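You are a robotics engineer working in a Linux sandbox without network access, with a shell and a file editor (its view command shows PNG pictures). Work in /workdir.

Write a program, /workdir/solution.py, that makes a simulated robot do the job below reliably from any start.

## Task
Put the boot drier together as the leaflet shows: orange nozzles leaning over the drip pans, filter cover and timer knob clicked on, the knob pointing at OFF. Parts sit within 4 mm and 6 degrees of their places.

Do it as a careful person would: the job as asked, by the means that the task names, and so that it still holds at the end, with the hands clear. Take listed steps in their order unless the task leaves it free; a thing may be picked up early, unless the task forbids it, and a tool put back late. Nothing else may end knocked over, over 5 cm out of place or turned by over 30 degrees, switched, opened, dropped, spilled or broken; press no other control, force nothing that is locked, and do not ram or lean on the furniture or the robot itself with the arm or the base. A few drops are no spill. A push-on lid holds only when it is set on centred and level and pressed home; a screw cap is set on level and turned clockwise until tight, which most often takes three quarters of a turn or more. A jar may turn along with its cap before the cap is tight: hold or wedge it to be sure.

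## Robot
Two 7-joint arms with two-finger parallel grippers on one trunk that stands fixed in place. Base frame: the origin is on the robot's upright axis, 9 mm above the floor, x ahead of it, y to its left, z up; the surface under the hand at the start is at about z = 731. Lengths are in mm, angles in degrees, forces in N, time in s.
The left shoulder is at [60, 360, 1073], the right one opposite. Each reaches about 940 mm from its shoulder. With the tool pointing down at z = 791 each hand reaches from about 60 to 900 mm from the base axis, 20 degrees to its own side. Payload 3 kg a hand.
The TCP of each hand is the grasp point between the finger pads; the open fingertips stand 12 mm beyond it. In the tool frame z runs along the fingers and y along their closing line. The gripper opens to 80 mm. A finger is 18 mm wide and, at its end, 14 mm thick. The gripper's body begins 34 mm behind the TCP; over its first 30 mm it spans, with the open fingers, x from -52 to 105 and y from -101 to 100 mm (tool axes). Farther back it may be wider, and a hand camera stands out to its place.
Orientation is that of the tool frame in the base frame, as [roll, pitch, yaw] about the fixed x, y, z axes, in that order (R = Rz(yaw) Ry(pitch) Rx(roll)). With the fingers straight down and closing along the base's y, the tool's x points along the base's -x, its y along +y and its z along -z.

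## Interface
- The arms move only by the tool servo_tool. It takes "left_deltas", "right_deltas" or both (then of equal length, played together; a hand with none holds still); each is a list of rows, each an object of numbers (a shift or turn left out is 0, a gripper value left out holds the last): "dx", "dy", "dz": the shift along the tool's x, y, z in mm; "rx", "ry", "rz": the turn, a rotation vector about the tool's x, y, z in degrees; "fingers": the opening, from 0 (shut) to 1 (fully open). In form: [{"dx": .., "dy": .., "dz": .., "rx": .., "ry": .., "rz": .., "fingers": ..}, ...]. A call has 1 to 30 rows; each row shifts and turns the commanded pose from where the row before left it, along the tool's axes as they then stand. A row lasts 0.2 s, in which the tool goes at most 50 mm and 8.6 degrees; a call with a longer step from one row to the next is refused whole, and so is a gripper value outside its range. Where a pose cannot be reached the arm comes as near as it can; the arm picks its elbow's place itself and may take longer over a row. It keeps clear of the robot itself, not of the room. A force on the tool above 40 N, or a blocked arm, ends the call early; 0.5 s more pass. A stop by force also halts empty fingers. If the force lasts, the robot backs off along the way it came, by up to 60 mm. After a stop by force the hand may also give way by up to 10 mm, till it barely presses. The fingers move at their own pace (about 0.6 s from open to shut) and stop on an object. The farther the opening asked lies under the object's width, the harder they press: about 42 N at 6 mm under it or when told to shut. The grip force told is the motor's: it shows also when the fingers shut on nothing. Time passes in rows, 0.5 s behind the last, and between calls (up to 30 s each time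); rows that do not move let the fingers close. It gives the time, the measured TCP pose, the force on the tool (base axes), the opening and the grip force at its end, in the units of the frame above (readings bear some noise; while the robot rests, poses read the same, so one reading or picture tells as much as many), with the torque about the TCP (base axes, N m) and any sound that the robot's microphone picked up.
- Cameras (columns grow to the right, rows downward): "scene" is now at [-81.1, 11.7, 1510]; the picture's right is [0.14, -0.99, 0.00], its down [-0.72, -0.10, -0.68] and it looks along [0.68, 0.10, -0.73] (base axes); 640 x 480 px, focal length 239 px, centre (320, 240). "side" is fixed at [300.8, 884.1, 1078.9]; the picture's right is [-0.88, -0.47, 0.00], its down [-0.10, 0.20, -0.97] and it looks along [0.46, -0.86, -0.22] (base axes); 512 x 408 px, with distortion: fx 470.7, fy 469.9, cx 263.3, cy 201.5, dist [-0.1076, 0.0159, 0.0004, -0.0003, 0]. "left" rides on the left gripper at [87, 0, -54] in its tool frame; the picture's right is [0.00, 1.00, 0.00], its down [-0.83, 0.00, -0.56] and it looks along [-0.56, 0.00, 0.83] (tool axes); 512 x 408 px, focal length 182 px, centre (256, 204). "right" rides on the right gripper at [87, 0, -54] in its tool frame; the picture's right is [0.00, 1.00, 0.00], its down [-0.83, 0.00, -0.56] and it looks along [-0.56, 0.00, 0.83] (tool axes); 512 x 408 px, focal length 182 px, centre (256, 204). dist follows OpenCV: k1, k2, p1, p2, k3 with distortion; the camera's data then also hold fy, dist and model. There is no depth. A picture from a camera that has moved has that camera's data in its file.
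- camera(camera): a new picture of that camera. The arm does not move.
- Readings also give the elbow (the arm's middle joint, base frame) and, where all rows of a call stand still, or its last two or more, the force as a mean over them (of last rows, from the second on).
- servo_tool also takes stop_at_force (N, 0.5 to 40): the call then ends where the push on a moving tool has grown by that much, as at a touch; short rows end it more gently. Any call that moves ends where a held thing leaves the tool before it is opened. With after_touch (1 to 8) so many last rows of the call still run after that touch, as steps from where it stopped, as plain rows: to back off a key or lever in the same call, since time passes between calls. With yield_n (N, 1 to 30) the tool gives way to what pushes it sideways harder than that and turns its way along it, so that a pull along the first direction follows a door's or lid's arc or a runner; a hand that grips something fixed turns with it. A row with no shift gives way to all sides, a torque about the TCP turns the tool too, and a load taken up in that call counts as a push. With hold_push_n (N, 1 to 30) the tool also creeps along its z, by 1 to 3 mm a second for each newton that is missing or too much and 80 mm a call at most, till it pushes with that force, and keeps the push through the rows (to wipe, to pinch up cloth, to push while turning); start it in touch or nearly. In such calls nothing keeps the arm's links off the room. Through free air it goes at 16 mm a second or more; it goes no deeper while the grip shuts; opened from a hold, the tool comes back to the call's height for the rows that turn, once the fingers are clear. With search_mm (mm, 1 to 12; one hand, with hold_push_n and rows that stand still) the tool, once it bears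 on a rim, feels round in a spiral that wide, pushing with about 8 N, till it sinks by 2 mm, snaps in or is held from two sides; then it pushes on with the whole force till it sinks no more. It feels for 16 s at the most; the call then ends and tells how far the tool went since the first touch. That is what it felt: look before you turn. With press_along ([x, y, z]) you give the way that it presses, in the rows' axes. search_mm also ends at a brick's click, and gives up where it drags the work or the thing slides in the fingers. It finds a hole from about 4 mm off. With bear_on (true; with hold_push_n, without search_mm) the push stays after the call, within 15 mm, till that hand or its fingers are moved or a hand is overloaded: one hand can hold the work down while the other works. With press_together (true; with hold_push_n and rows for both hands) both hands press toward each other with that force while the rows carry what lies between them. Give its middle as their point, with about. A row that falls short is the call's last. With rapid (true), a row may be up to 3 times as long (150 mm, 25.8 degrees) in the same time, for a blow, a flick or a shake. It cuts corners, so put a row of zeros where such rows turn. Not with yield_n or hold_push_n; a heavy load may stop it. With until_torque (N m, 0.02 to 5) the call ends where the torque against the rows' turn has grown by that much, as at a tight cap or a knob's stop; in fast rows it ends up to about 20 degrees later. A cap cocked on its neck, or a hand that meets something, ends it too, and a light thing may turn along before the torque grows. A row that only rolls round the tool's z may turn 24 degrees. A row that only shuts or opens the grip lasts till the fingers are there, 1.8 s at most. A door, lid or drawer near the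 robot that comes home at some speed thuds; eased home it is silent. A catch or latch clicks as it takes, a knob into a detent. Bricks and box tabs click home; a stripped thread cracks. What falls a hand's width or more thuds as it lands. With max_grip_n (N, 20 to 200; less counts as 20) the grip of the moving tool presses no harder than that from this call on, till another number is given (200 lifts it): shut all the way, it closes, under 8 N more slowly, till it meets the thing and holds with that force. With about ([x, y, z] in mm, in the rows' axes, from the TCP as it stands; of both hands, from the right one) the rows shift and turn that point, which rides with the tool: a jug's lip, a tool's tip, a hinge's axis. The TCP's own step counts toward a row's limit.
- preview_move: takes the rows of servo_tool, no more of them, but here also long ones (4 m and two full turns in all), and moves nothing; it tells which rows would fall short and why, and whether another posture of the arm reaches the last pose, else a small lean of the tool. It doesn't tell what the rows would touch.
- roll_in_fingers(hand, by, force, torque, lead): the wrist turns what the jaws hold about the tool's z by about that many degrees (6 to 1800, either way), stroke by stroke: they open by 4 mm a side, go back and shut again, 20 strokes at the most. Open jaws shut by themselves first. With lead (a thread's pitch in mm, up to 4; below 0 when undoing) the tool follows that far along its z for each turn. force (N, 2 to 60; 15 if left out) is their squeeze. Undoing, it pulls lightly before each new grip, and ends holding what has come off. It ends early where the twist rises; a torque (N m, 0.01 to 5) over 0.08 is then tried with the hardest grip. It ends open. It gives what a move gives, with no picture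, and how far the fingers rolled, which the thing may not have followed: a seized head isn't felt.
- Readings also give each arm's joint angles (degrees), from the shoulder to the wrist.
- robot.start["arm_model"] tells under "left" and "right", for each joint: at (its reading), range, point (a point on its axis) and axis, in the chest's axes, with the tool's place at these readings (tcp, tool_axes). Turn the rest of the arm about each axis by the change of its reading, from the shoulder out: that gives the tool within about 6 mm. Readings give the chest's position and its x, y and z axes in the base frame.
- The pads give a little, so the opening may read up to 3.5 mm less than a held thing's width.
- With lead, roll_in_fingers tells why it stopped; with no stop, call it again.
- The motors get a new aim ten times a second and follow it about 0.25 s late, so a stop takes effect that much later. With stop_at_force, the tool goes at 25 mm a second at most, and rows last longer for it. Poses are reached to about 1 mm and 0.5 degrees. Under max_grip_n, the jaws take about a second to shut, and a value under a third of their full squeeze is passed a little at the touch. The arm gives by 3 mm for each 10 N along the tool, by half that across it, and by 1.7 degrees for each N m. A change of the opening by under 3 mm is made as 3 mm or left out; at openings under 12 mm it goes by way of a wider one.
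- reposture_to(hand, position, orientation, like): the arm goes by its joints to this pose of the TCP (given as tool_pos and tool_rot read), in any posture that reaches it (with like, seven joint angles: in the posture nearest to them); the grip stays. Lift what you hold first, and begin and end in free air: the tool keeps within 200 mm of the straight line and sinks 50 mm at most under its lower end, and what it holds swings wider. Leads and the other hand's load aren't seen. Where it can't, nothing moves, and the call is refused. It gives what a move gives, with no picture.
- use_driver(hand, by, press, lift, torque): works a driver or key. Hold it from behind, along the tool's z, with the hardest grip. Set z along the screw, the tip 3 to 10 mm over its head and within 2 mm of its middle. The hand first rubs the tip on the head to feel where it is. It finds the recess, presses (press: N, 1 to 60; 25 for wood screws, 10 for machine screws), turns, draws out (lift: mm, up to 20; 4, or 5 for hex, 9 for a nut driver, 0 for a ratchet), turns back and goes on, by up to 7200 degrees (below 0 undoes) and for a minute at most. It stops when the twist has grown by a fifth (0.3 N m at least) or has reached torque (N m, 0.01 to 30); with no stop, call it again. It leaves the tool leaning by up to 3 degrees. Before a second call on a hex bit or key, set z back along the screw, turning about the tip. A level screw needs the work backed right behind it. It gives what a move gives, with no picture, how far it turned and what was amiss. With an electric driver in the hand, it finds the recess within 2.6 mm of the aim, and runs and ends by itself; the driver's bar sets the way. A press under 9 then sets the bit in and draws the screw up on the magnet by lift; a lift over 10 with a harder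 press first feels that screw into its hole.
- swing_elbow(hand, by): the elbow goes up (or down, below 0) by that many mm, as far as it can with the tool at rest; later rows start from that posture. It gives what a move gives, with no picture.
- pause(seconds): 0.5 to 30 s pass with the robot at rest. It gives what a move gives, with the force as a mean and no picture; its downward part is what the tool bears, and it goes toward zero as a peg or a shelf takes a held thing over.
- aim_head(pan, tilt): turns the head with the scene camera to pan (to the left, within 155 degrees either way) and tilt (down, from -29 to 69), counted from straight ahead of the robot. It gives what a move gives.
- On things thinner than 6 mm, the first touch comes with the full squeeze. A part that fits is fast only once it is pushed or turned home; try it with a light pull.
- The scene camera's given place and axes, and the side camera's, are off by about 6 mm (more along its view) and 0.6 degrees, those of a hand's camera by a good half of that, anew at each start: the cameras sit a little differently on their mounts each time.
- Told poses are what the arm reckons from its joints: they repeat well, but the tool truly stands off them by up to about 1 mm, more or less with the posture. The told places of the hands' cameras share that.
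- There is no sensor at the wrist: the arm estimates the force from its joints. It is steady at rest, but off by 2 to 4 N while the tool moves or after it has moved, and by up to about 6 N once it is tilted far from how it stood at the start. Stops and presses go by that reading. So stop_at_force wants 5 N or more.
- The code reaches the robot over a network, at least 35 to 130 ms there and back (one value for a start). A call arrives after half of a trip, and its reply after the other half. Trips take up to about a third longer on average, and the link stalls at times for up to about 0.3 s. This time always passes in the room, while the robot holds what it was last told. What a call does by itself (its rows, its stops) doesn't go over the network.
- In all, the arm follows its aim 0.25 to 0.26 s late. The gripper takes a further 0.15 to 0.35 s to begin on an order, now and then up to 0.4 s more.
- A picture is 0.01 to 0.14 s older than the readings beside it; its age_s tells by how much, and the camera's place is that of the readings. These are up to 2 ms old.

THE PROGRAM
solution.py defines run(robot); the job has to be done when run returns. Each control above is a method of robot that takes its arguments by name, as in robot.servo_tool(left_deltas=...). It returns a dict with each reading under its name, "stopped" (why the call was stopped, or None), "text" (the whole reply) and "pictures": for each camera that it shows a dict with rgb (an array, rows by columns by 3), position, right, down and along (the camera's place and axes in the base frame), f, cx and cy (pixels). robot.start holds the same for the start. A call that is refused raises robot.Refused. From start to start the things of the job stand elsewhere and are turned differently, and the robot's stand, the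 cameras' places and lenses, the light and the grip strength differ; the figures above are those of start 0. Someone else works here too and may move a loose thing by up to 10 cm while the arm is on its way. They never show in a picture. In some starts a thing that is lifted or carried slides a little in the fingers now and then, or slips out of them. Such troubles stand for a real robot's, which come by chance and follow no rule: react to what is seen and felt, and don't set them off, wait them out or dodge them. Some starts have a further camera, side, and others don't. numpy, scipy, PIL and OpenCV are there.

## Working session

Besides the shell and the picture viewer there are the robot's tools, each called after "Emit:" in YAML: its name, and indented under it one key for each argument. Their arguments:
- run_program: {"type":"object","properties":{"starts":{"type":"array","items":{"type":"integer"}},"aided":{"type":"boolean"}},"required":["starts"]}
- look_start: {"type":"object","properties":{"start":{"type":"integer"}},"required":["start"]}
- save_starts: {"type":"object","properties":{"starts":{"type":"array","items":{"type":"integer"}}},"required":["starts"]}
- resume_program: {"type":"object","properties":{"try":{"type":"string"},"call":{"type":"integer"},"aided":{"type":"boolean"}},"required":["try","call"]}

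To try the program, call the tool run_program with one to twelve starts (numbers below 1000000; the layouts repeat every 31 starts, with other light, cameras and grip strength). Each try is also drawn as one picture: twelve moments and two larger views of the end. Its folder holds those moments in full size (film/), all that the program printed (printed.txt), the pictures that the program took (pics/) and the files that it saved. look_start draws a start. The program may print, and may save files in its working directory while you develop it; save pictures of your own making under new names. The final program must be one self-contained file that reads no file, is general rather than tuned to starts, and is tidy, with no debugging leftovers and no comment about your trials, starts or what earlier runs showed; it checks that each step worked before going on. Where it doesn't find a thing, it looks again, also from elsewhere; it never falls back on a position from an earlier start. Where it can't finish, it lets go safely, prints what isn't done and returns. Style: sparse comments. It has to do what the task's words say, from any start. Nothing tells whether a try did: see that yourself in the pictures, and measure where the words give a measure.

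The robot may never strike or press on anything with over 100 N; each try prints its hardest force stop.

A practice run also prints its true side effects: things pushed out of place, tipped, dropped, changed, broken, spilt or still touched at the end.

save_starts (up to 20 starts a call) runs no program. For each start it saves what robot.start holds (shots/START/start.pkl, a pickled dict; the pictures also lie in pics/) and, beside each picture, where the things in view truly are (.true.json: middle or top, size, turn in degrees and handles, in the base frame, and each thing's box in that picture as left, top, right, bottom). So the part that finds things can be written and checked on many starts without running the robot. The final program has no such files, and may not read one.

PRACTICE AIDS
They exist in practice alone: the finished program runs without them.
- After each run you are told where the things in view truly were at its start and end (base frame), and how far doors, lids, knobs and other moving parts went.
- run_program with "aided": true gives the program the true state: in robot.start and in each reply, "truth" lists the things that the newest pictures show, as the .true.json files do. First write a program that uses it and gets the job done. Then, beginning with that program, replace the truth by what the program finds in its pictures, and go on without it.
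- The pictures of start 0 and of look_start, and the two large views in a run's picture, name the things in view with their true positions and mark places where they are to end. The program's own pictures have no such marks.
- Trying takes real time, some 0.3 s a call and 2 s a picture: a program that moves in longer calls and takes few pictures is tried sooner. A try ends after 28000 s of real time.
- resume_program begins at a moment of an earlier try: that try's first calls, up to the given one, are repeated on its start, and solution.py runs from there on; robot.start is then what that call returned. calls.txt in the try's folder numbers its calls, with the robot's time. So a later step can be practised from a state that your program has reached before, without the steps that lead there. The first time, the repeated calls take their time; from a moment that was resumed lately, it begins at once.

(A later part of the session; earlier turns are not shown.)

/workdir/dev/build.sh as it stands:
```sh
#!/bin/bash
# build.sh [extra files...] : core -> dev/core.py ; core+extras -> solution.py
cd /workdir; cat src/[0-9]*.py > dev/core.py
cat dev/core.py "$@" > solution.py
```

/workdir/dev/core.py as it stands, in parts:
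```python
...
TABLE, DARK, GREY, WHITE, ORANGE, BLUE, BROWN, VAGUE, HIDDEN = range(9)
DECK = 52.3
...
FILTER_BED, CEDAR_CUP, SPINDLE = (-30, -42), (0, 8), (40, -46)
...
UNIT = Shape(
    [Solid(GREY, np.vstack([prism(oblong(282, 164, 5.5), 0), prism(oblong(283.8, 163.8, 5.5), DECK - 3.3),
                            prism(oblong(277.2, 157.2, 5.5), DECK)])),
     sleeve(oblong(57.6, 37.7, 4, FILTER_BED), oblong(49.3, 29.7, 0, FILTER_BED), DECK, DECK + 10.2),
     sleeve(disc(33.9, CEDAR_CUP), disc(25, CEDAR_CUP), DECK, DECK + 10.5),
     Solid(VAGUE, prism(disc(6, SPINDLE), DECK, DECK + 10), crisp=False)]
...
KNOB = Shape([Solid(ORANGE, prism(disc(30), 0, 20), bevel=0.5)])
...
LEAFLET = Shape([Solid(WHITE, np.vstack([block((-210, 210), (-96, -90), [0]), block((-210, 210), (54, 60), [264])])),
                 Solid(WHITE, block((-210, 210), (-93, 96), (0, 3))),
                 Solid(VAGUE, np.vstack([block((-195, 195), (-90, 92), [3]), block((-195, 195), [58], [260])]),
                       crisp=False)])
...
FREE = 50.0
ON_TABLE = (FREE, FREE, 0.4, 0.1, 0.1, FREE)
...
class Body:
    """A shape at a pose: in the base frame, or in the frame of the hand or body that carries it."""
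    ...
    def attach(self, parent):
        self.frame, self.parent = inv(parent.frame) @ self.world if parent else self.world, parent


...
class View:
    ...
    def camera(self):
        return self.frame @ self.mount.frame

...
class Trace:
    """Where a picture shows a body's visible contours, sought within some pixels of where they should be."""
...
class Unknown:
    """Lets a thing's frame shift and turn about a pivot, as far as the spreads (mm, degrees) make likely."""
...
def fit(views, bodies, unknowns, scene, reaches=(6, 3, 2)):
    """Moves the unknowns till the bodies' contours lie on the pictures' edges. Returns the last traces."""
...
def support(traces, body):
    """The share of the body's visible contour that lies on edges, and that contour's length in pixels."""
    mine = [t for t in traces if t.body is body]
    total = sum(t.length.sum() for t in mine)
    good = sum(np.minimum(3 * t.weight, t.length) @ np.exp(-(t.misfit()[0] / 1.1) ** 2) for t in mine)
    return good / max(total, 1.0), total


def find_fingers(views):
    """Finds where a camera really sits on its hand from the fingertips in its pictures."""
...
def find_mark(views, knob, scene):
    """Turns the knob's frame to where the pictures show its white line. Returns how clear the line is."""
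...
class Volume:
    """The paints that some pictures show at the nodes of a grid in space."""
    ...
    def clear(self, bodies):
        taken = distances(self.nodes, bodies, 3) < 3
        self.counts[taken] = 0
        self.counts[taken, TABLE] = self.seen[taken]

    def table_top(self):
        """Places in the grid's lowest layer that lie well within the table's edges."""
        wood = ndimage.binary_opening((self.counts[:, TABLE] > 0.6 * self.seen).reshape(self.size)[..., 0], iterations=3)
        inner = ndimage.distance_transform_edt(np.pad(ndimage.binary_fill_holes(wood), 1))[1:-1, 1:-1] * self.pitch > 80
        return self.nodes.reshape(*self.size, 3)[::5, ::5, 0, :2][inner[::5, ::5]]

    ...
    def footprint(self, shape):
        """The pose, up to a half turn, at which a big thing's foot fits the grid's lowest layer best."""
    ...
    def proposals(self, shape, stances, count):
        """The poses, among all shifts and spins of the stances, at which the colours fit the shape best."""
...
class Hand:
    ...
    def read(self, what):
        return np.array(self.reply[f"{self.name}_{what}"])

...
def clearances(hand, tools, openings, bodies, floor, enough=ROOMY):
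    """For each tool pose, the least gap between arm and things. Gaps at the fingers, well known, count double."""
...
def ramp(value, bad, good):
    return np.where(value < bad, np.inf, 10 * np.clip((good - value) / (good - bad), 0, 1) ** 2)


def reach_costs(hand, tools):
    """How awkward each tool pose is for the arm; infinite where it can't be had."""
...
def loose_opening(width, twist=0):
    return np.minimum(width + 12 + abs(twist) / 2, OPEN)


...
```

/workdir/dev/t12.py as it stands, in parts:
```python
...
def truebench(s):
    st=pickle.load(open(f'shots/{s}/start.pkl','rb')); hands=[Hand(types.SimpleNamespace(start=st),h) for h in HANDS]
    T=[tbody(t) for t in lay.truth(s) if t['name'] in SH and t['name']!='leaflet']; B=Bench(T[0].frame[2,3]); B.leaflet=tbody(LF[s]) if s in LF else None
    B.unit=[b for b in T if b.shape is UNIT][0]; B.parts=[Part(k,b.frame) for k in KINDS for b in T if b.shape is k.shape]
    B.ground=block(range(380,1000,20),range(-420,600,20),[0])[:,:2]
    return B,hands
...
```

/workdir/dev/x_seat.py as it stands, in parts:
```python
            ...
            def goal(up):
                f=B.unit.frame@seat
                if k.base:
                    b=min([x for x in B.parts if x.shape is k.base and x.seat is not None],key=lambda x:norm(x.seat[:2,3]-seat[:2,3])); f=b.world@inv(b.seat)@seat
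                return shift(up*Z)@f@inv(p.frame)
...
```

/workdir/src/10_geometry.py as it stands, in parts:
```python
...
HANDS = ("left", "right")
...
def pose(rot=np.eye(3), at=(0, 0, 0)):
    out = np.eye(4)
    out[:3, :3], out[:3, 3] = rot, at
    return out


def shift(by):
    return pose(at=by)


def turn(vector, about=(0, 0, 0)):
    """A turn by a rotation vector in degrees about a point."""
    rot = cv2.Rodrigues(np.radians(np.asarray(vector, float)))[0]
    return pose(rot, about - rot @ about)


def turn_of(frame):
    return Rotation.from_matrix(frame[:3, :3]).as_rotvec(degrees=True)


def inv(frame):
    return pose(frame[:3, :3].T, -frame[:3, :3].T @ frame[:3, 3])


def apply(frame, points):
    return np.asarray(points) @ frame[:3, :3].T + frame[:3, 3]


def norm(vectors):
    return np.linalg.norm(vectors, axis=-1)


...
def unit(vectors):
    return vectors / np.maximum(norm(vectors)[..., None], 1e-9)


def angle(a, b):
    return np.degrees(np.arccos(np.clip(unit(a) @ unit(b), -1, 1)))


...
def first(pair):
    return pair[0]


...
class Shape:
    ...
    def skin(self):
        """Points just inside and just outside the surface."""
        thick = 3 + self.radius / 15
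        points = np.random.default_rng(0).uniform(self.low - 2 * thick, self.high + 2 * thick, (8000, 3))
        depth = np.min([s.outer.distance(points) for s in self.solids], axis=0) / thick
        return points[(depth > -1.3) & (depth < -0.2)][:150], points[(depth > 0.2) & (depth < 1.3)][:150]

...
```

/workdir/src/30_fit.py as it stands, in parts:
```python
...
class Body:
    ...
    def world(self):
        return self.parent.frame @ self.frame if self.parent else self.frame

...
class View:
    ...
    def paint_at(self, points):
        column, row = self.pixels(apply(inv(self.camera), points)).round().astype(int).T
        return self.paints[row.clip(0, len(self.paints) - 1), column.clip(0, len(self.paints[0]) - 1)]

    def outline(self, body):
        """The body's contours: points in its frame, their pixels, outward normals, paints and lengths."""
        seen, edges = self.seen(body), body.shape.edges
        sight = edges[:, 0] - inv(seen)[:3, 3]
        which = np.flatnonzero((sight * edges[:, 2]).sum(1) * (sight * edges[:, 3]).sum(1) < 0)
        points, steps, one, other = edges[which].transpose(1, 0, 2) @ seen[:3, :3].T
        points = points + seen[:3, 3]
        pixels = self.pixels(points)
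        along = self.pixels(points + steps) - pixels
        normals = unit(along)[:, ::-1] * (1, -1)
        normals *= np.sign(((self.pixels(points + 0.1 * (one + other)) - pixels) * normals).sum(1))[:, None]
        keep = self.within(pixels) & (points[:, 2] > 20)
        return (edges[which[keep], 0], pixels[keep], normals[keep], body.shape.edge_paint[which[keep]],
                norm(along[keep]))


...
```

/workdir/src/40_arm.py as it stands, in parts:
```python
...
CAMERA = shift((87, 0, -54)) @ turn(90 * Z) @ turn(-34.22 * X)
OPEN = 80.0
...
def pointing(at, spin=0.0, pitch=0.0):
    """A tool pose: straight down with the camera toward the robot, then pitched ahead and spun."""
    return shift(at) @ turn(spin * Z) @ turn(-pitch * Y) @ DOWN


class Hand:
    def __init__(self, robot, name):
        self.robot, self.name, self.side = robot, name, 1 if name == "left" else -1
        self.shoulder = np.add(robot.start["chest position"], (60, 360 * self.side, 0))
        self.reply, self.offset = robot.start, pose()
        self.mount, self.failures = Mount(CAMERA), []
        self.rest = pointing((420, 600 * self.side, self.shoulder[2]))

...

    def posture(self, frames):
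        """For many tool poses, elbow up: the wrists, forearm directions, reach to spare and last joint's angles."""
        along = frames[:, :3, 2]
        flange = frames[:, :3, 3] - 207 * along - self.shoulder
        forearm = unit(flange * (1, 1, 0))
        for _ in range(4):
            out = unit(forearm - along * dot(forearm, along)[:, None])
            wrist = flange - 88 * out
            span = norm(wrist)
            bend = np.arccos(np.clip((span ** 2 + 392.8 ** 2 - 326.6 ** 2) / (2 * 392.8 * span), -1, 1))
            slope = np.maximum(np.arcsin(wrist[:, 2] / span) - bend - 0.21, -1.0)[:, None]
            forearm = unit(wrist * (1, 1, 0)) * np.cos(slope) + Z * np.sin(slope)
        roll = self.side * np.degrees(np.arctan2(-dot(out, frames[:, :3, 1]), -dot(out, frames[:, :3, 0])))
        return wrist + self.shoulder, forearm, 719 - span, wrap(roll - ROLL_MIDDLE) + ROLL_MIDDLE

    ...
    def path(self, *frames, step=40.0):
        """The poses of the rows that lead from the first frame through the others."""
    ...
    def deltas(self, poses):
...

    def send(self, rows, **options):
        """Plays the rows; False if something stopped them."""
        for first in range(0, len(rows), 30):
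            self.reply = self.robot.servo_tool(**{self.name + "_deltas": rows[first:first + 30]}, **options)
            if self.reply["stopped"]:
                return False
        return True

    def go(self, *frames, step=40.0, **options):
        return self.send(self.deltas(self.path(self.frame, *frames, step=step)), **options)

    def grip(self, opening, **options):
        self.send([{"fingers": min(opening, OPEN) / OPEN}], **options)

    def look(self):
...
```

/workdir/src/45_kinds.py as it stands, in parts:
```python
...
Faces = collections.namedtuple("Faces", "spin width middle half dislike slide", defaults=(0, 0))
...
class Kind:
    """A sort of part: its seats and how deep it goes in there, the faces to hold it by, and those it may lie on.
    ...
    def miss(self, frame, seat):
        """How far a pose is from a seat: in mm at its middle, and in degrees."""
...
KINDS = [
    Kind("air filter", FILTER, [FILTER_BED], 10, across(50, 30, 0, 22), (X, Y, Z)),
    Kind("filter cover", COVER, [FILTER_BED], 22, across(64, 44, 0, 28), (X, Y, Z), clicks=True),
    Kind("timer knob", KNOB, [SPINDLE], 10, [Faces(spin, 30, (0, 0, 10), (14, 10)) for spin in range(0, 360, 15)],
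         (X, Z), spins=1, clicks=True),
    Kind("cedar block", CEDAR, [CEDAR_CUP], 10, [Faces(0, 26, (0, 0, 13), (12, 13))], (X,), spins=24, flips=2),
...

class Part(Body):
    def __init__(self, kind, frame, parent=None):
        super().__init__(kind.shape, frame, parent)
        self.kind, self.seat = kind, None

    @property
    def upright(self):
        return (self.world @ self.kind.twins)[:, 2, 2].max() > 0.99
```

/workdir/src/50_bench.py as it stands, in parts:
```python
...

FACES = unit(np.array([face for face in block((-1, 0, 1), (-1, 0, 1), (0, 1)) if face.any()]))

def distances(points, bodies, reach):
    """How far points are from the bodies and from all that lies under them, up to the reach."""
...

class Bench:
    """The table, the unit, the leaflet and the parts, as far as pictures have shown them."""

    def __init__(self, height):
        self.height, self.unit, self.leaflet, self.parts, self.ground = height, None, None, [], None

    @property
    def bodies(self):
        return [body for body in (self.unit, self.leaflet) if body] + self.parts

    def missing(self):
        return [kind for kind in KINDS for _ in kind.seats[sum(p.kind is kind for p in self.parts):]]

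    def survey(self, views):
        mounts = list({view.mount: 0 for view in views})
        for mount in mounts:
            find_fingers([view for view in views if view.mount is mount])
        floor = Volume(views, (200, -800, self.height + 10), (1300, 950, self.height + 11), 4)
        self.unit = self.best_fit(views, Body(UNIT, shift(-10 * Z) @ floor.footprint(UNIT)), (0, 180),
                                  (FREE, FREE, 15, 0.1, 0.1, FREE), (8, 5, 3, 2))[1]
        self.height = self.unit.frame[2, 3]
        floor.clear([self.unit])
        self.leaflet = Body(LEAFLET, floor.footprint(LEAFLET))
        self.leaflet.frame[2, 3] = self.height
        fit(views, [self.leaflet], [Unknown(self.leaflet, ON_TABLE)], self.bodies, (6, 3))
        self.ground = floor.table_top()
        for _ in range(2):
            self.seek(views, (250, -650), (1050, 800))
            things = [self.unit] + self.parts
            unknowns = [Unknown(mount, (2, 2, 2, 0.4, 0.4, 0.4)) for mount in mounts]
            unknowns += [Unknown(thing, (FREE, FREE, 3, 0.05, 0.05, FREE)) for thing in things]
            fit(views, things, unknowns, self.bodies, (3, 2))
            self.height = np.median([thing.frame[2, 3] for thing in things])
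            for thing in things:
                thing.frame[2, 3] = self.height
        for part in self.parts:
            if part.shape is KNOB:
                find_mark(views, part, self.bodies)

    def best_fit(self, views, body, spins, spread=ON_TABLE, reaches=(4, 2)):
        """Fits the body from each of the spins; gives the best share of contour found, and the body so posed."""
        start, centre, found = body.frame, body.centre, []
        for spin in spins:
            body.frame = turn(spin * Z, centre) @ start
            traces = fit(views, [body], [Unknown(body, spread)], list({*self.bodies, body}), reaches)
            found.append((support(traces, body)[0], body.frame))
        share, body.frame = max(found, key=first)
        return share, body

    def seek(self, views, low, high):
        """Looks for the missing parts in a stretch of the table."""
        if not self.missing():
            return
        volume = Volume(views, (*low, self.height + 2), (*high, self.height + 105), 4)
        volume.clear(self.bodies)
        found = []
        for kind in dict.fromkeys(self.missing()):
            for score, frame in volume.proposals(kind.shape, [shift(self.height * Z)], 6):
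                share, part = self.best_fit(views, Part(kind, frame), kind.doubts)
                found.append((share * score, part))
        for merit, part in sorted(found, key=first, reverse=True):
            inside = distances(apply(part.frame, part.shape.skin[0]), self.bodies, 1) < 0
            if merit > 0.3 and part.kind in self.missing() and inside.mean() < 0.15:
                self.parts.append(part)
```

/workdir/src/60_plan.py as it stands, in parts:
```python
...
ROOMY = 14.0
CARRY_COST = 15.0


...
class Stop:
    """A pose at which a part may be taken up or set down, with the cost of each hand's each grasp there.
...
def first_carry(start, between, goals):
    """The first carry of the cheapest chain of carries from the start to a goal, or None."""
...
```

```bash
cd /workdir && export OMP_NUM_THREADS=1 && cat > src/65_planner.py <<'E'
class Planner:
    """Chooses the next carry: a part to its seat, or whatever has to be shifted or turned over before that."""

    def __init__(self, bench, hands):
        self.bench, self.hands, self.weighed_at, self.track = bench, hands, None, []

    def stop(self, place, without=(), more=()):
        bodies = [body for body in (*self.bench.bodies, *more) if body is not place and body not in without]
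        twisting = place in self.bench.loose and place.upright and not place.kind.flat
        return Stop(self.hands, place, bodies, self.bench.height, (0, -15, 15, -30, 30) if twisting else (0,))

    def spots(self, part, taken):
        """A few free places on the table, handy and near the part."""
        bench = self.bench
        places = np.c_[bench.ground, np.full(len(bench.ground), bench.height)]
        room = distances(places, [body for body in (*bench.bodies, *taken) if body is not part], 130)
        far = np.array([norm(places[:, :2] - hand.shoulder[:2]) for hand in self.hands])
        merit = (room - norm(places - part.centre) / 15 - np.maximum(far.min(0) - 620, 0) / 3
                 - np.maximum(far.max(0) - 720, 0) / 10)
        spots = []
        for i in np.argsort(-merit):
            if room[i] > part.shape.radius + 10 and len(spots) < 3 and all(norm(places[i] - s) > 100 for s in spots):
                spots.append(places[i])
        return spots

    def carry(self, part, seat, without=(), taken=()):
        """The first carry on a part's way to a seat, or, with no seat, to standing in a free place."""
        kind, without = part.kind, [part, *without]
        start, goals = self.stop(part, without), [self.stop(seat, without)] if seat else []
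        least = sum(stop.least() for stop in [start] + goals)
        if least == np.inf:
            return None
        direct = first_carry(start, [], goals)
        if direct and direct.cost < least + 2.5 * CARRY_COST:
            return direct
        spots = self.spots(part, taken)
        table = [[self.stop(Part(kind, shift(spot) @ turn(spin * Z) @ stance), without)
                  for spot in spots for spin in range(0, 360, 30)] for stance in kind.stances[:1 if part.upright else None]]
        return first_carry(start, sum(table[0 if seat else 1:], []), goals or table[0])

    def advance(self, part, seat=None, taken=()):
        """The part's own first carry, or else that of a part that is in its way."""
        carry = self.carry(part, seat, (), taken)
        if carry or sum(body in self.bench.parts for body in taken) > 2:
            return carry
        away = {other: min(norm(other.centre - end.centre) for end in (part, seat or part))
                for other in self.bench.parts if other is not part and other not in taken}
        others = sorted((other for other in away if away[other] < 250 and not (other.seat and other.kind.flat)),
                        key=lambda other: (other.seat is not None, away[other]))
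        for count, other in enumerate(others):
            if self.carry(part, seat, others[:count + 1], taken):
                return self.advance(self.bench.topmost(other), None, (*taken, part))
        return None

    def shut_in(self, coming):
        """The loose parts that the coming things would touch or make hard to get at."""
        loose, found = self.bench.loose, []
        for part in loose:
            gap = distances(apply(part.world, part.shape.corners), coming, 200).min()
            later = self.stop(part, loose, coming[-1:]).least() if gap < 200 else 0
            if (gap < 15 and len(coming) > 1) or (later > AWKWARD and later > self.stop(part, loose).least() + 10):
                found.append(part)
        return found

    def choose_track(self):
        """The poses through which to slide the unit so that its seats and the parts behind it can be reached."""
        bench, options = self.bench, []
        step = 20 * unit(((350, 0, 0) - bench.unit.centre) * (1, 1, 0))
        track = [Part(BASE, shift(count * step) @ bench.unit.frame) for count in range(9)]
        for count, end in enumerate(track):
            seats = [Part(seat.kind, seat.frame, end) for seat in bench.seats]
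            gone = bench.parts + [bench.unit]
            stops = [self.stop(seat, gone, [end] + seats[:i]) for i, seat in enumerate(seats) if bench.seats[i] in bench.empty]
            stops += [self.stop(part, gone, [end]) for part in bench.loose if (part.centre - bench.unit.centre) @ step > 0]
            trouble = sum(np.clip(stop.least() - AWKWARD, 0, 100) for stop in stops)
            options.append((trouble + 2 * count + 10 * (count > 0), count))
            if trouble < 2:
                break
        count = min(options)[1]
        return track[:count + 1] if count else []

    def shift_unit(self):
        """If the unit has to come nearer: a carry that clears its way, or at last its own."""
        bench = self.bench
        if self.weighed_at is None or norm(bench.unit.centre - self.weighed_at) > 10:
            self.weighed_at, self.track = bench.unit.centre, self.choose_track()
        if not self.track:
            return None
        blockers = self.shut_in(self.track)
        if blockers:
            return next(filter(None, (self.advance(part, None, self.track) for part in blockers)), None)
        riders = [part for part in bench.parts if part.seat]
        return first_carry(self.stop(bench.unit), [], [self.stop(self.track[-1], [bench.unit] + riders)])

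    def pairings(self):
        """The next step's parts and seats, the most promising pair first."""
        seats = [seat for seat in self.bench.empty if seat.kind is self.bench.empty[0].kind]
        parts = [part for part in self.bench.loose if part.kind is seats[0].kind]
        if len(parts) == len(seats) == 2:
            stops = {place: self.stop(place, parts) for place in parts + seats}
            costs = [sum(getattr(first_carry(stops[part], [], [stops[seat]]), "cost", 70) for part, seat in zip(order, seats))
                     for order in (parts, parts[::-1])]
            parts = parts[::-1] if costs[1] < costs[0] else parts
        return [(part, seat) for seat in seats for part in parts]

    def next_carry(self):
        carry = self.shift_unit()
        if carry:
            return carry
        pairs = self.pairings()
        carry = next(filter(None, (plan(*pair) for plan in (self.carry, self.advance) for pair in pairs)), None)
        if carry and carry.target in self.bench.seats:
            early = (self.advance(part) for part in self.shut_in([carry.target]) if part is not carry.part)
            return next(filter(None, early), carry)
        return carry


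E
python - <<'E'
def sub(f,a,b):
    s=open(f).read(); assert s.count(a)==1,(f,a,s.count(a)); open(f,'w').write(s.replace(a,b))
sub('src/60_plan.py','CARRY_COST = 15.0\n','CARRY_COST, AWKWARD = 15.0, 28.0\n')
sub('src/45_kinds.py','''

class Part(Body):''','''
BASE = Kind("drier unit", UNIT, [], 0, [Faces(spin, 33.9, (*CEDAR_CUP, DECK + 5), (10, 5.5)) for spin in range(0, 360, 15)],
            (), spins=1)


class Part(Body):''')
s=open('src/45_kinds.py').read().replace("]\n\nBASE","]\nBASE"); open('src/45_kinds.py','w').write(s)
s=open('src/50_bench.py').read()
s=s[:s.index('class Bench')]+'''class Bench:
    """The table, the unit, the leaflet and the parts, as far as pictures have shown them."""

    def __init__(self, height):
        self.height, self.unit, self.leaflet, self.ground = height, None, None, None
        self.parts, self.seats, self.clues, self.clicked = [], [], [], set()

    @property
    def bodies(self):
        return [body for body in (self.unit, self.leaflet) if body] + self.parts

    @property
    def loose(self):
        return [part for part in self.parts if part.parent is None]

    @property
    def empty(self):
        return [seat for seat in self.seats if all(part.seat is not seat for part in self.parts)]

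    @property
    def missing(self):
        return [kind for kind in KINDS for _ in kind.seats[sum(p.kind is kind for p in self.parts):]]

    def stack(self, seat):
        """The seated parts on the same spot of the deck as a seat, from the bottom up."""
        parts = [part for part in self.parts if part.seat and norm((part.seat.frame - seat.frame)[:2, 3]) < 1]
        return sorted(parts, key=lambda part: self.seats.index(part.seat))

    def topmost(self, part):
        return self.stack(part.seat)[-1] if part.seat else part

    def aim(self, target):
        """Where a part has to go; a seat on a duct goes by how that duct stands."""
        if target in self.seats and target.kind.base and self.stack(target):
            duct = self.stack(target)[0]
            return duct.world @ inv(duct.seat.frame) @ target.frame
        return target.world

    def lose(self, part, clue=None):
        self.parts.remove(part)
        self.clues.append(part.centre if clue is None else clue)

    def settle(self, part):
        """Counts a part as seated if it sits in an empty seat, and has clicked there if it has to."""
        for seat in self.empty:
            away, turned = part.kind.miss(part.world, seat.world)
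            fast = part.kind in self.clicked
            if seat.kind is part.kind and (away < 6 if fast else away < 3 and turned < 4.5 and not part.kind.clicks):
                part.attach(self.unit)
                part.frame, part.seat = max(part.frame @ part.kind.twins, key=np.trace), seat
                return True
        return False

    def survey(self, views):
        mounts = list({view.mount: 0 for view in views})
        for mount in mounts:
            find_fingers([view for view in views if view.mount is mount])
        floor = Volume(views, (200, -800, self.height + 10), (1300, 950, self.height + 11), 4)
        self.unit = self.best_fit(views, Part(BASE, shift(-10 * Z) @ floor.footprint(UNIT)), (0, 180),
                                  (FREE, FREE, 15, 0.1, 0.1, FREE), (8, 5, 3, 2))[1]
        self.seats = [seat for kind in KINDS for seat in
                      sorted((Part(kind, frame, self.unit) for frame in kind.seats), key=lambda seat: -seat.centre[0])]
        self.height = self.unit.frame[2, 3]
        floor.clear([self.unit])
        self.leaflet = Body(LEAFLET, floor.footprint(LEAFLET))
        self.leaflet.frame[2, 3] = self.height
        fit(views, [self.leaflet], [Unknown(self.leaflet, ON_TABLE)], self.bodies, (6, 3))
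        self.ground = floor.table_top()
        for _ in range(2):
            self.seek(views, *TABLE_SPAN)
            things = [self.unit] + self.parts
            unknowns = [Unknown(mount, (2, 2, 2, 0.4, 0.4, 0.4)) for mount in mounts]
            unknowns += [Unknown(thing, (FREE, FREE, 3, 0.05, 0.05, FREE)) for thing in things]
            fit(views, things, unknowns, self.bodies, (3, 2))
            self.height = np.median([thing.frame[2, 3] for thing in things])
            for thing in things:
                thing.frame[2, 3] = self.height
        for part in self.parts:
            if part.shape is KNOB:
                find_mark(views, part, self.bodies)

    def leeway(self, thing, unsure):
        if thing is self.unit:
            return Unknown(thing, (1, 1, 0.01, 0.01, 0.01, 0.5))
        if thing.parent and not thing.seat:
            return Unknown(thing, (1.5, 0.5, 1.0, 0.5, 1.0, 1.0), (0, 0, 0))
        spread = ((2, 2, 1, 1.5, 1.5, 3) if unsure else (0.5, 0.5, 0.1, 0.2, 0.2, 1) if thing.seat
                  else (1.5, 1.5, 0.05, 0.1, 0.1, 3) if thing.upright else (1.5, 1.5, 0.2, 0.5, 0.5, 3))
        return Unknown(thing, spread, apply(thing.frame, thing.shape.centre))

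    def update(self, views, unsure=()):
        """Refits the things that the pictures show well, and the pictures' own places.
        Gives the share of each such thing's contour that was found."""
        def shown(thing):
            near = [view for view in views if norm(thing.centre - view.camera[:3, 3]) < 330 + thing.shape.radius]
            length = sum(Trace(view, thing, self.bodies, 1).length.sum() for view in near)
            return length > (450 if thing is self.unit else 40)

        things = list(filter(shown, [self.unit] + self.parts))
        unknowns = [self.leeway(thing, thing in unsure) for thing in things]
        traces = fit(views, things, unknowns + [Unknown(view, (1.5, 1.5, 1.5, 0.2, 0.2, 0.2)) for view in views],
                     self.bodies, (5, 3, 2, 1.5))
        shares = {thing: support(traces, thing)[0] for thing in things}
        for unknown in unknowns:
            if shares[unknown.thing] < FOUND:
                unknown.thing.frame = unknown.start
        return shares

    def best_fit(self, views, body, spins, spread=ON_TABLE, reaches=(4, 2)):
        """Fits the body from each of the spins; gives the best share of contour found, and the body so posed."""
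        start, centre, found = body.frame, body.centre, []
        for spin in spins:
            body.frame = turn(spin * Z, centre) @ start
            traces = fit(views, [body], [Unknown(body, spread, centre)], list({*self.bodies, body}), reaches)
            found.append((support(traces, body)[0], body.frame))
        share, body.frame = max(found, key=first)
        return share, body

    def review(self, views, low, high):
        """Checks the things against new pictures of a stretch of the table, and looks there for those that are gone."""
        shares = self.update(views)
        for part in self.parts[:]:
            if shares.get(part, 1) < FOUND:
                self.lose(part)
        self.seek(views, low, high, fallen=True)

    def seek(self, views, low, high, fallen=False):
        """Looks for the missing parts in a stretch of the table."""
        if not self.missing:
            return
        volume = Volume(views, (*low, self.height + 2), (*high, self.height + 105), 4)
        volume.clear(self.bodies)
        found = []
        for kind in dict.fromkeys(self.missing):
            stances = [shift(self.height * Z) @ stance for stance in kind.stances[:None if fallen else 1]]
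            for score, frame in volume.proposals(kind.shape, stances, 6)[:8]:
                part = Part(kind, frame)
                share, part = self.best_fit(views, part, kind.doubts if part.upright else (0,))
                found.append((share * score, part))
        for merit, part in sorted(found, key=first, reverse=True):
            inside = distances(apply(part.frame, part.shape.skin[0]), self.bodies, 1) < 0
            if merit > 0.3 and part.kind in self.missing and inside.mean() < 0.15:
                self.parts.append(part)


'''
s=s.replace("FACES = unit(","TABLE_SPAN = (250, -650), (1050, 800)\nFOUND = 0.5\nFACES = unit(")
open('src/50_bench.py','w').write(s)
sub('dev/t12.py',"B.unit=[b for b in T if b.shape is UNIT][0];","B.unit=Part(BASE,[b for b in T if b.shape is UNIT][0].frame); B.seats=[seat for kind in KINDS for seat in sorted((Part(kind,f,B.unit) for f in kind.seats),key=lambda seat:-seat.centre[0])];")
E
dev/build.sh; cat > dev/t19.py <<'E'
from t12 import *
AB={'air filter':'fi','filter cover':'co','timer knob':'kn','cedar block':'ce','drip pan':'pa','glove duct':'gd','glove paddle':'gp','boot duct':'bd','boot nozzle':'no','drier unit':'UNIT'}
def play(B,hands,n=30):
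    P=Planner(B,hands); line=[]
    for _ in range(n):
        if not B.empty: break
        c=P.next_carry()
        if not c: line.append('STUCK '+B.empty[0].kind.name); break
        if c.target in B.seats: c.part.parent=B.unit; c.part.frame=c.target.frame; c.part.seat=c.target; line.append('%d'%(c.cost-15)+('t' if c.opening>c.width+12.1 else ''))
        else:
            line.append('[%s %d%s d%d]'%(AB[c.part.kind.name],c.cost-15,'t' if c.opening>c.width+12.1 else '',norm(c.part.centre-c.target.centre))); c.part.parent=c.part.seat=None; c.part.frame=c.target.world
    return line
if __name__=='__main__':
  for s in map(int,sys.argv[1:]):
    B,hands=truebench(s); t0=time.time(); print('%2d'%s,*play(B,hands),'%.0fs'%(time.time()-t0),flush=True)
E
(python dev/t19.py $(seq 0 2 30) > /tmp/a.txt 2>&1 & python dev/t19.py $(seq 1 2 30) > /tmp/b.txt 2>&1; wait); cat /tmp/a.txt /tmp/b.txt | sort -n
```

```text
 0 17 3 5 28 13 13 3 6 [no 64t d425] 5 12 8 11 5 11 7s
 1 9 2 5 8 22 14 7 0 0 1 3 11 4 12 8s
 2 17 1 17 11 15 12 4 0 4 0 1 7 5 3 6s
 3 12 1 11 7 15 12 5 29t 0 0 1 1 3 3 7s
 4 9 1 5 13 12 12 0 2 11 0 5 1 5 3 6s
 5 [UNIT 19 d20] 14 4 10 9 16 12 0 0 1 12 12 1 14 4 8s
 6 9 5 4 8 23 12 5 [gp 11 d342] 5 5 10 2 2 11 5 6s
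 7 9 1 6 10 12 12 [bd 21 d368] 8 8 7 11 15 2 [no 23 d262] 5 [no 25 d293] 5 9s
 8 14 1 4 9 22 13 0 14t 0 2 1 1 [no 57 d420] 3 3 8s
 9 9 6 13 7 12 13 2 0 1 0 1 1 4 38 6s
10 10 2 4 7 12 12 13 1 0 1 1 1 3 8 8s
11 9 1 5 8 12 12 1 2 0 0 1 1 3 3 6s
12 [co 10 d325] [gd 1 d263] [UNIT 32 d100] 9 3 4 8 17 12 0 0 0 0 26 2 19 4 21s
13 9 3 24 9 12 13 1 9 0 2 1 1 3 4 6s
14 [fi 4 d374] [UNIT 29 d60] 11 1 8 7 23 13 1 30t 1 0 30 1 33 3 14s
15 9 1 5 8 12 22 1 3 2 1 10 1 3 38t 9s
16 9 10 4 7 14 12 2 1 9 1 4 [no 9 d397] 1 5 3 7s
17 13 4 4 7 16 12 5 0 0 16t 17 5 4 3 6s
18 [co 0 d227] [UNIT 29 d100] 11 2 10 7 21 12 0 7 0 1 22 2 20 4 15s
19 37 14 5 9 12 13 21 23t 0 7 1 1 3 6 5s
20 15 1 4 8 16 24 0 0 2 0 8 1 3 3 7s
21 9 2 5 7 [bd 0 d226] 18 [no 3 d261] 13 1 13 10 1 1 14 3 3 9s
22 9 2 8 9 14 22 1 9 0 2 1 1 3 3 6s
23 9 2 4 8 13 12 1 4 5 6 17 5 5 4 5s
24 9 5 4 8 12 12 4 0 22t 0 1 1 4 3 7s
25 13 5 [kn 32 d330] 4 7 12 14 1 0 6 0 1 1 3 3 7s
26 9 10 7 7 12 14 0 8 0 5 13 2 3 4 7s
27 31 2 5 9 12 32 1 1 0 0 1 1 3 4 6s
28 9 2 5 STUCK cedar block 5s
29 20 1 8 7 13 12 15 21 6 2 10 1 6 3 7s
30 9 2 4 7 12 23 7 9 1 1 1 1 3 3 7s
```

```bash
cd /workdir && export OMP_NUM_THREADS=1 && sed -i 's/(part.centre - bench.unit.centre) @ step > 0/(part.centre - bench.unit.centre) @ step < 0/' src/65_planner.py && cat > src/70_job.py <<'E'
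# ---------------------------------------------------------------- doing the job

class Trouble(Exception):
    """A step didn't go as expected; the job takes a new look and goes on."""


class Stuck(Exception):
    """The job can't be finished."""


class Job:
    SURVEY = [(580, 400, -20, -20), (600, 110, 0, -20), (840, 190, -165, -20), (800, 400, -90, -10)]

    def __init__(self, robot):
        self.hands = [Hand(robot, name) for name in HANDS]
        self.hand, self.load = self.hands[0], None
        self.bench = Bench(self.hand.shoulder[2] - 333)
        self.planner = Planner(self.bench, self.hands)

    def work(self):
        bench = self.bench
        for hand in self.hands:
            hand.go(hand.rest)
        bench.survey(self.overview())
        for _ in range(70):
            try:
                self.find_missing()
                if bench.empty:
                    self.carry_out(self.planner.next_carry())
                elif self.inspect():
                    return
            except Trouble as trouble:
                print(trouble)
                self.let_go()
        raise Stuck("too many setbacks")

    def use(self, hand):
        if hand is not self.hand:
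            self.travel(self.hand.rest)
            self.hand = hand

    def move(self, *frames, **options):
        """Moves the working hand; False if it touched something on the way."""
        free = self.hand.go(*frames, **options)
        self.check_hold()
        if not free and "stop_at_force" not in options:
            raise Trouble("the arm was stopped on its way")
        return free

    def check_hold(self):
        if self.load and self.hand.opening < 8:
            part, self.load = self.load, None
            self.bench.lose(part)
            raise Trouble(f"the {part.kind.name} left the fingers")

    def travel(self, goal, opening=None):
        """Goes up, over everything, and down to the goal."""
        hand, bench, load = self.hand, self.bench, self.load
        others = [body for body in bench.bodies if body is not load]
        lowest = max(hand.frame[2, 3], goal[2, 3], bench.height + (0 if load else 170))
        for level in np.arange(lowest, max(lowest, bench.height + 330) + 1, 12):
            way = [shift((level - frame[2, 3]) * Z) @ frame for frame in (hand.frame, goal)]
            tools = np.array(hand.path(*way, step=20))
            gap = clearances(hand, tools, max(hand.opening, opening or 0), others, bench.height, 30.0).min()
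            if load:
                points = spread(tools, apply(load.frame, load.shape.edges[::8, 0])).reshape(-1, 3)
                gap = min(gap, distances(points, others, 30).min(), points[:, 2].min() - bench.height)
            if gap >= 20:
                break
        if level > hand.frame[2, 3] + 3:
            self.move(way[0], step=30)
        self.move(way[1], goal, step=30, opening=opening)
        if not hand.is_at(goal):
            self.move(goal)
        if not hand.is_at(goal):
            hand.failures.append(goal)
            raise Trouble("the arm fell short")

    def overview(self):
        views = []
        for hand in sorted(self.hands, key=lambda hand: hand is not self.hand):
            self.use(hand)
            for x, y, spin, pitch in self.SURVEY:
                self.travel(pointing((x, y * hand.side, hand.shoulder[2] - 20), spin * hand.side, pitch))
                views.append(hand.look())
        return views

    def look_round(self, place, count=4):
        """Pictures of a place on the table from all sides that a hand can reach."""
        bench, place = self.bench, np.r_[place[:2], self.bench.height + 30]
        self.use(min(self.hands, key=lambda hand: norm(place - hand.shoulder) - 100 * (hand is self.hand)))
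        tools = np.array([pointing((0, 0, bench.height + level), spin, pitch) for level in (180, 230, 280)
                          for spin in range(0, 360, 15) for pitch in range(-20, 31, 10)])
        cameras = tools @ CAMERA
        sights = cameras[:, :3, 2] * ((place[2] - cameras[:, 2, 3]) / cameras[:, 2, 2])[:, None]
        tools[:, :3, 3] += place - sights - cameras[:, :3, 3]
        costs = (reach_costs(self.hand, tools) + norm(sights) / 20
                 + ramp(clearances(self.hand, tools, OPEN, bench.bodies, bench.height, 30.0), 15, 30))
        views = []
        while len(views) < count and costs.min() < np.inf:
            best = costs.argmin()
            costs += 40 * np.exp(-(norm(unit(sights) - unit(sights[best])) / 0.5) ** 2)
            self.travel(tools[best], OPEN)
            views.append(self.hand.look())
        return views

    def find_missing(self):
        bench = self.bench
        while bench.missing and bench.clues:
            place = bench.clues[0][:2]
            bench.clues = [clue for clue in bench.clues if norm(clue[:2] - place) > 60]
            bench.review(self.look_round(place), place - 230, place + 230)
        if bench.missing:
            bench.review(self.overview(), *TABLE_SPAN)
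        bench.clues = []
        if bench.empty and bench.empty[0].kind in bench.missing:
            raise Stuck(f"can't find a {bench.empty[0].kind.name}")

    def observe(self, part, unsure=False):
        """Takes a picture and fits what it shows; gives the share of the part's contour that is where it should be."""
        hand, bench = self.hand, self.bench
        view = hand.look()
        self.check_hold()
        shares = bench.update([view], [part] if unsure else [])
        hand.offset = inv(hand.told) @ view.frame
        if part.shape is KNOB:
            find_mark([view], part, bench.bodies)
        for other in bench.loose:
            if other is not part and view.shows_table_for(other):
                bench.lose(other)
        return shares.get(part, 1)

    def carry_out(self, carry):
        if not carry:
            raise Stuck(f"no way to bring a {self.bench.empty[0].kind.name} to its place")
        self.use(carry.hand)
        self.take(carry)
        if carry.part is self.bench.unit:
            self.slide_unit(carry)
        else:
            self.lift(carry)
            self.set_down(carry)

    def take(self, carry):
        hand, part = self.hand, carry.part

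        def tool(up=0, back=0):
            return shift(up * Z) @ part.world @ carry.grasp @ shift(-back * Z)

        self.travel(tool(50, carry.slide), carry.opening)
        planned = part.world
        if self.observe(part) < FOUND:
            self.bench.lose(part)
            raise Trouble(f"the {part.kind.name} isn't where it was")
        away, turned = part.kind.miss(part.world, planned)
        if self.bench.clues or away > 6 or turned > 10:
            raise Trouble(f"things have changed round the {part.kind.name}")
        if self.move(tool(35, carry.slide), tool(0, carry.slide), tool(), step=10, stop_at_force=8) and hand.is_at(tool()):
            hand.grip(0)
            if -2.5 < hand.opening - carry.width < 2.5:
                return
            hand.grip(carry.opening)
        hand.failures.append(tool())
        self.back_off(carry.slide, 50)
        self.bench.lose(part)
        raise Trouble(f"no proper hold on the {part.kind.name}")

    def back_off(self, back, up):
        out = self.hand.frame @ shift(-back * Z)
        self.move(out, shift(up * Z) @ out, step=10)

    def slide_unit(self, carry):
        unit_ = self.bench.unit
        start = self.hand.frame
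        self.move(shift(carry.target.centre - unit_.centre) @ start, step=5, stop_at_force=32)
        unit_.frame = shift((self.hand.frame - start)[:3, 3] * (1, 1, 0)) @ unit_.frame
        self.hand.grip(carry.opening)
        self.back_off(0, 70)
        self.observe(unit_, True)

    def lift(self, carry):
        self.load = part = carry.part
        part.frame, part.parent, part.seat = carry.held, self.hand, None
        self.back_off(0, 25)
        self.observe(part)

    def set_down(self, carry):
        hand, bench, part = self.hand, self.bench, self.load
        seating = carry.target in bench.seats
        depth = part.kind.depth if seating else 0

        def tool(up):
            return shift(up * Z) @ bench.aim(carry.target) @ inv(part.frame)

        def height():
            return (hand.frame - tool(0))[2, 3]

        self.travel(tool(depth + 40))
        self.observe(part)
        for search in (3, 5, 8):
            self.move(tool(depth + 9), step=10, stop_at_force=10)
            self.observe(part)
            hand.heard = ""
            self.move(tool(depth + 4), tool(-3), step=3, stop_at_force=7)
            if not seating or self.push_home(part.kind, height, search):
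                break
            self.back_off(0, depth + 9 - min(height(), depth))
        else:
            raise Trouble(f"the {part.kind.name} doesn't go in")
        hand.grip(loose_opening(carry.width))
        self.load, part.parent, part.frame = None, None, bench.aim(carry.target)
        self.back_off(carry.slide, 50)
        if self.observe(part, seating) < FOUND or (seating and not bench.settle(part)):
            bench.lose(part)
            raise Trouble(f"the {part.kind.name} doesn't sit as it should")

    def push_home(self, kind, height, search):
        """Feels the held part into its seat and presses it down; True if it got there."""
        hand = self.hand
        down = (-hand.frame[2, :3]).tolist()
        sunk = height() < 2.5
        if not sunk:
            hand.send([{}] * 3, hold_push_n=9, search_mm=search, press_along=down)
            sunk = height() < 0.5 * min(kind.depth, 10) + 1 or "two sides" in (hand.reply["stopped"] or "")
        for force in (16, 29):
            if sunk and not hand.clicked and (kind.clicks or height() > 2):
                hand.send([{}] * 8, hold_push_n=force, press_along=down)
        self.check_hold()
        if kind.clicks and hand.clicked:
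            self.bench.clicked.add(kind)
        return hand.clicked if kind.clicks else sunk

    def let_go(self):
        """Sets whatever is held down gently in a free place."""
        hand, part = self.hand, self.load
        if not part:
            return
        try:
            for spot in self.planner.spots(part, ())[:1]:
                foot = np.r_[part.centre[:2], apply(part.world, part.shape.corners)[:, 2].min()]
                self.travel(shift(spot - foot + 40 * Z) @ hand.frame)
            self.move(shift((self.bench.height + 12 - hand.frame[2, 3]) * Z) @ hand.frame, step=4, stop_at_force=7)
        except Trouble as trouble:
            print(trouble)
        if self.load:
            self.load = None
            self.bench.lose(part)
            hand.grip(hand.opening + 14)
            self.back_off(30, 20)

    def inspect(self):
        """Looks the whole drier over; parts that don't sit right count as lost."""
        bench = self.bench
        views = self.look_round(bench.unit.centre)
        shares = bench.update(views, bench.parts)
        for part in bench.parts[:]:
            part.seat = None
            if shares.get(part, 1) < FOUND or not bench.settle(part):
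                bench.lose(part)
        return not bench.empty


def run(robot):
    job = Job(robot)
    try:
        job.work()
    except (Stuck, robot.Refused) as reason:
        print(f"Gave up: {reason}. Not in place:", ", ".join(seat.kind.name for seat in job.bench.empty))
    job.let_go()
    job.travel(job.hand.rest)
E
python - <<'E'
def sub(f,a,b):
    s=open(f).read(); assert s.count(a)==1,(f,a,s.count(a)); open(f,'w').write(s.replace(a,b))
sub('src/40_arm.py','''        for first in range(0, len(rows), 30):
            self.reply = self.robot.servo_tool(**{self.name + "_deltas": rows[first:first + 30]}, **options)
''','''        for start in range(0, len(rows), 30):
            self.reply = self.robot.servo_tool(**{self.name + "_deltas": rows[start:start + 30]}, **options)
            self.heard += str(self.reply.get("heard", ""))
''')
sub('src/40_arm.py','''    def go(self, *frames, step=40.0, **options):
        return self.send(self.deltas(self.path(self.frame, *frames, step=step)), **options)
''','''    def go(self, *frames, step=40.0, opening=None, **options):
        rows = self.deltas(self.path(self.frame, *frames, step=step))
        if opening is not None:
            rows[0]["fingers"] = float(opening) / OPEN
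        return self.send(rows, **options)

    def is_at(self, frame):
        offset = inv(frame) @ self.frame
        return norm(offset[:3, 3]) < 4 and norm(turn_of(offset)) < 3
''')
sub('src/40_arm.py','''{"fingers": min(opening, OPEN) / OPEN}''','''{"fingers": min(float(opening), OPEN) / OPEN}''')
sub('src/40_arm.py','''        self.reply, self.offset = robot.start, pose()''','''        self.reply, self.offset, self.heard = robot.start, pose(), ""''')
sub('src/40_arm.py','''    def posture(self''','''    @property
    def clicked(self):
        return "snap" in self.heard or "click" in self.heard

    def posture(self''')
sub('src/30_fit.py','''    def outline(self, body):''','''    def shows_table_for(self, body):
        """Whether bare table shows where a near body should."""
        near = norm(body.centre - self.camera[:3, 3]) < 400
        return near and (self.paint_at(apply(body.world, body.shape.skin[0])) == TABLE).mean() > 0.5

    def outline(self, body):''')
sub('src/50_bench.py','''    def lose(self, part, clue=None):
        self.parts.remove(part)
        self.clues.append(part.centre if clue is None else clue)
''','''    def lose(self, thing):
        self.parts = [part for part in self.parts if part is not thing]
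        self.clues.append(thing.centre)
''')
sub('src/50_bench.py','''            return Unknown(thing, (1, 1, 0.01, 0.01, 0.01, 0.5))''','''            return Unknown(thing, np.multiply((1, 1, 0.001, 0.001, 0.001, 0.5), 10 if unsure else 1))''')
E
cat > dev/tap.py <<'E'

import pickle as _pickle, time as _time, traceback as _tb
class Tap:
    """dev only: records every call"""
    def __init__(s, robot):
        s.r=robot; s.start=robot.start; s.Refused=robot.Refused; s.log=[]; s.add('start',{},robot.start); s.truth=robot.start.get('truth'); s.f=open('log.txt','w'); s.states={}
    def add(s,n,k,r):
        r=dict(r); r['pictures']={c:dict(p,rgb=cv2.imencode('.png',p['rgb'])[1]) for c,p in r.get('pictures',{}).items()}; s.log.append((n,k,r))
    def __getattr__(s, name):
        def call(**kw):
            r=getattr(s.r,name)(**kw); s.add(name,kw,r)
            if r.get('truth'): s.truth=r['truth']
            if r.get('heard') or (r['stopped'] and 'as much as was asked' not in r['stopped']): s.note('   !',r.get('heard',''),(r['stopped'] or '')[15:90],*[r[k] for k in r if 'first touch' in k])
            return r
        return call
    def note(s,*a): _print(len(s.log)-1,*a,file=s.f,flush=True)
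    def save(s): _pickle.dump(s.log,open('log.pkl','wb'))
_print=print; TAP=None; JOB=None
def print(*a): TAP.note('PRINT',*a); _print(len(TAP.log)-1,*a)
def _wrap(cls,name,before=None,after=None):
    f=getattr(cls,name)
    def g(*a,**k):
        b=before(*a,**k) if before else None
        r=f(*a,**k)
        if after: after(r,b,*a,**k)
        return r
    setattr(cls,name,g)
AB={'air filter':'fi','filter cover':'co','timer knob':'kn','cedar block':'ce','drip pan':'pa','glove duct':'gd','glove paddle':'gp','boot duct':'bd','boot nozzle':'no','drier unit':'U'}
def _lean(f): return round(angle(-Z,f[:3,2]))
_wrap(Job,'carry_out',lambda j,c: c and TAP.note('CARRY',c.part.kind.name,c.hand.name,'cost %.0f'%c.cost,'w',c.width,c.opening,'at',c.part.centre.round(),'lean',_lean(c.part.world@c.grasp),_lean(c.target.world@inv(c.held)),'seat' if c.target in j.bench.seats else c.target.centre.round(),inv(c.held)[:3,3].round(1)))
def _upd(r,b,B,views,*a,**k):
    held=[p for p in B.parts if p.parent and not p.seat]
    TAP.note('   see',*[(v.frame-f)[:3,3].round(1) for v,f in zip(views[:1],b[0])],' '.join('%s%d'%(AB[p.kind.name],100*s) for p,s in r.items()),*[('held',(p.frame-b[1][p])[:3,3].round(1).tolist(),turn_of(p.frame@inv(b[1][p])).round(1).tolist()) for p in held])
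_wrap(Bench,'update',lambda B,views,*a,**k:([v.frame for v in views],{p:p.frame for p in B.parts}),_upd)
_wrap(Job,'push_home',lambda j,k,h,s:h(),lambda r,b,j,k,h,s:TAP.note('   push %.1f -> %.1f'%(b,h()),r,j.hand.read('ft_force')))
_wrap(Hand,'grip',None,lambda r,b,h,o,**k: o==0 and TAP.note('   grip',h.opening,h.read('grasp_force'),h.read('ft_force')))
_wrap(Bench,'settle',lambda B,p:min([p.kind.miss(p.world,s.world) for s in B.seats if s.kind is p.kind]),lambda r,b,B,p:b[0]<20 and TAP.note('   settle',AB[p.kind.name],'%.1f %.1f'%b,r))
_wrap(Bench,'seek',lambda B,*a,**k:(B.parts[:],_time.time()),lambda r,b,B,*a,**k:k.get('fallen') and TAP.note('   FOUND',[(AB[p.kind.name],p.centre.round().tolist(),p.world[2,:3].round(2).tolist()) for p in B.parts if p not in b[0]],'missing',[AB[k.name] for k in B.missing],'%.1fs'%(_time.time()-b[1])))
_run=run
def run(robot):
    global TAP
    TAP=Tap(robot); np.set_printoptions(suppress=True,linewidth=200)
    try: _run(TAP)
    except Exception: TAP.note(_tb.format_exc()); _print(_tb.format_exc()[-600:])
    finally: TAP.save()
E
dev/build.sh dev/tap.py; python dev/t19.py 28 0 7 5
```

```text
28 [UNIT 19 d20] 9 2 5 33 12 12 9 13t 3 0 2 1 4 3 8s
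 0 17 3 5 28 13 13 3 6 [no 64t d425] 5 12 8 11 5 11 12s
 7 9 1 6 10 12 12 [bd 21 d368] 8 8 7 11 15 2 [no 23 d262] 5 [no 25 d293] 5 9s
 5 [UNIT 19 d20] 14 4 10 9 16 12 0 0 1 12 12 1 14 4 7s
```

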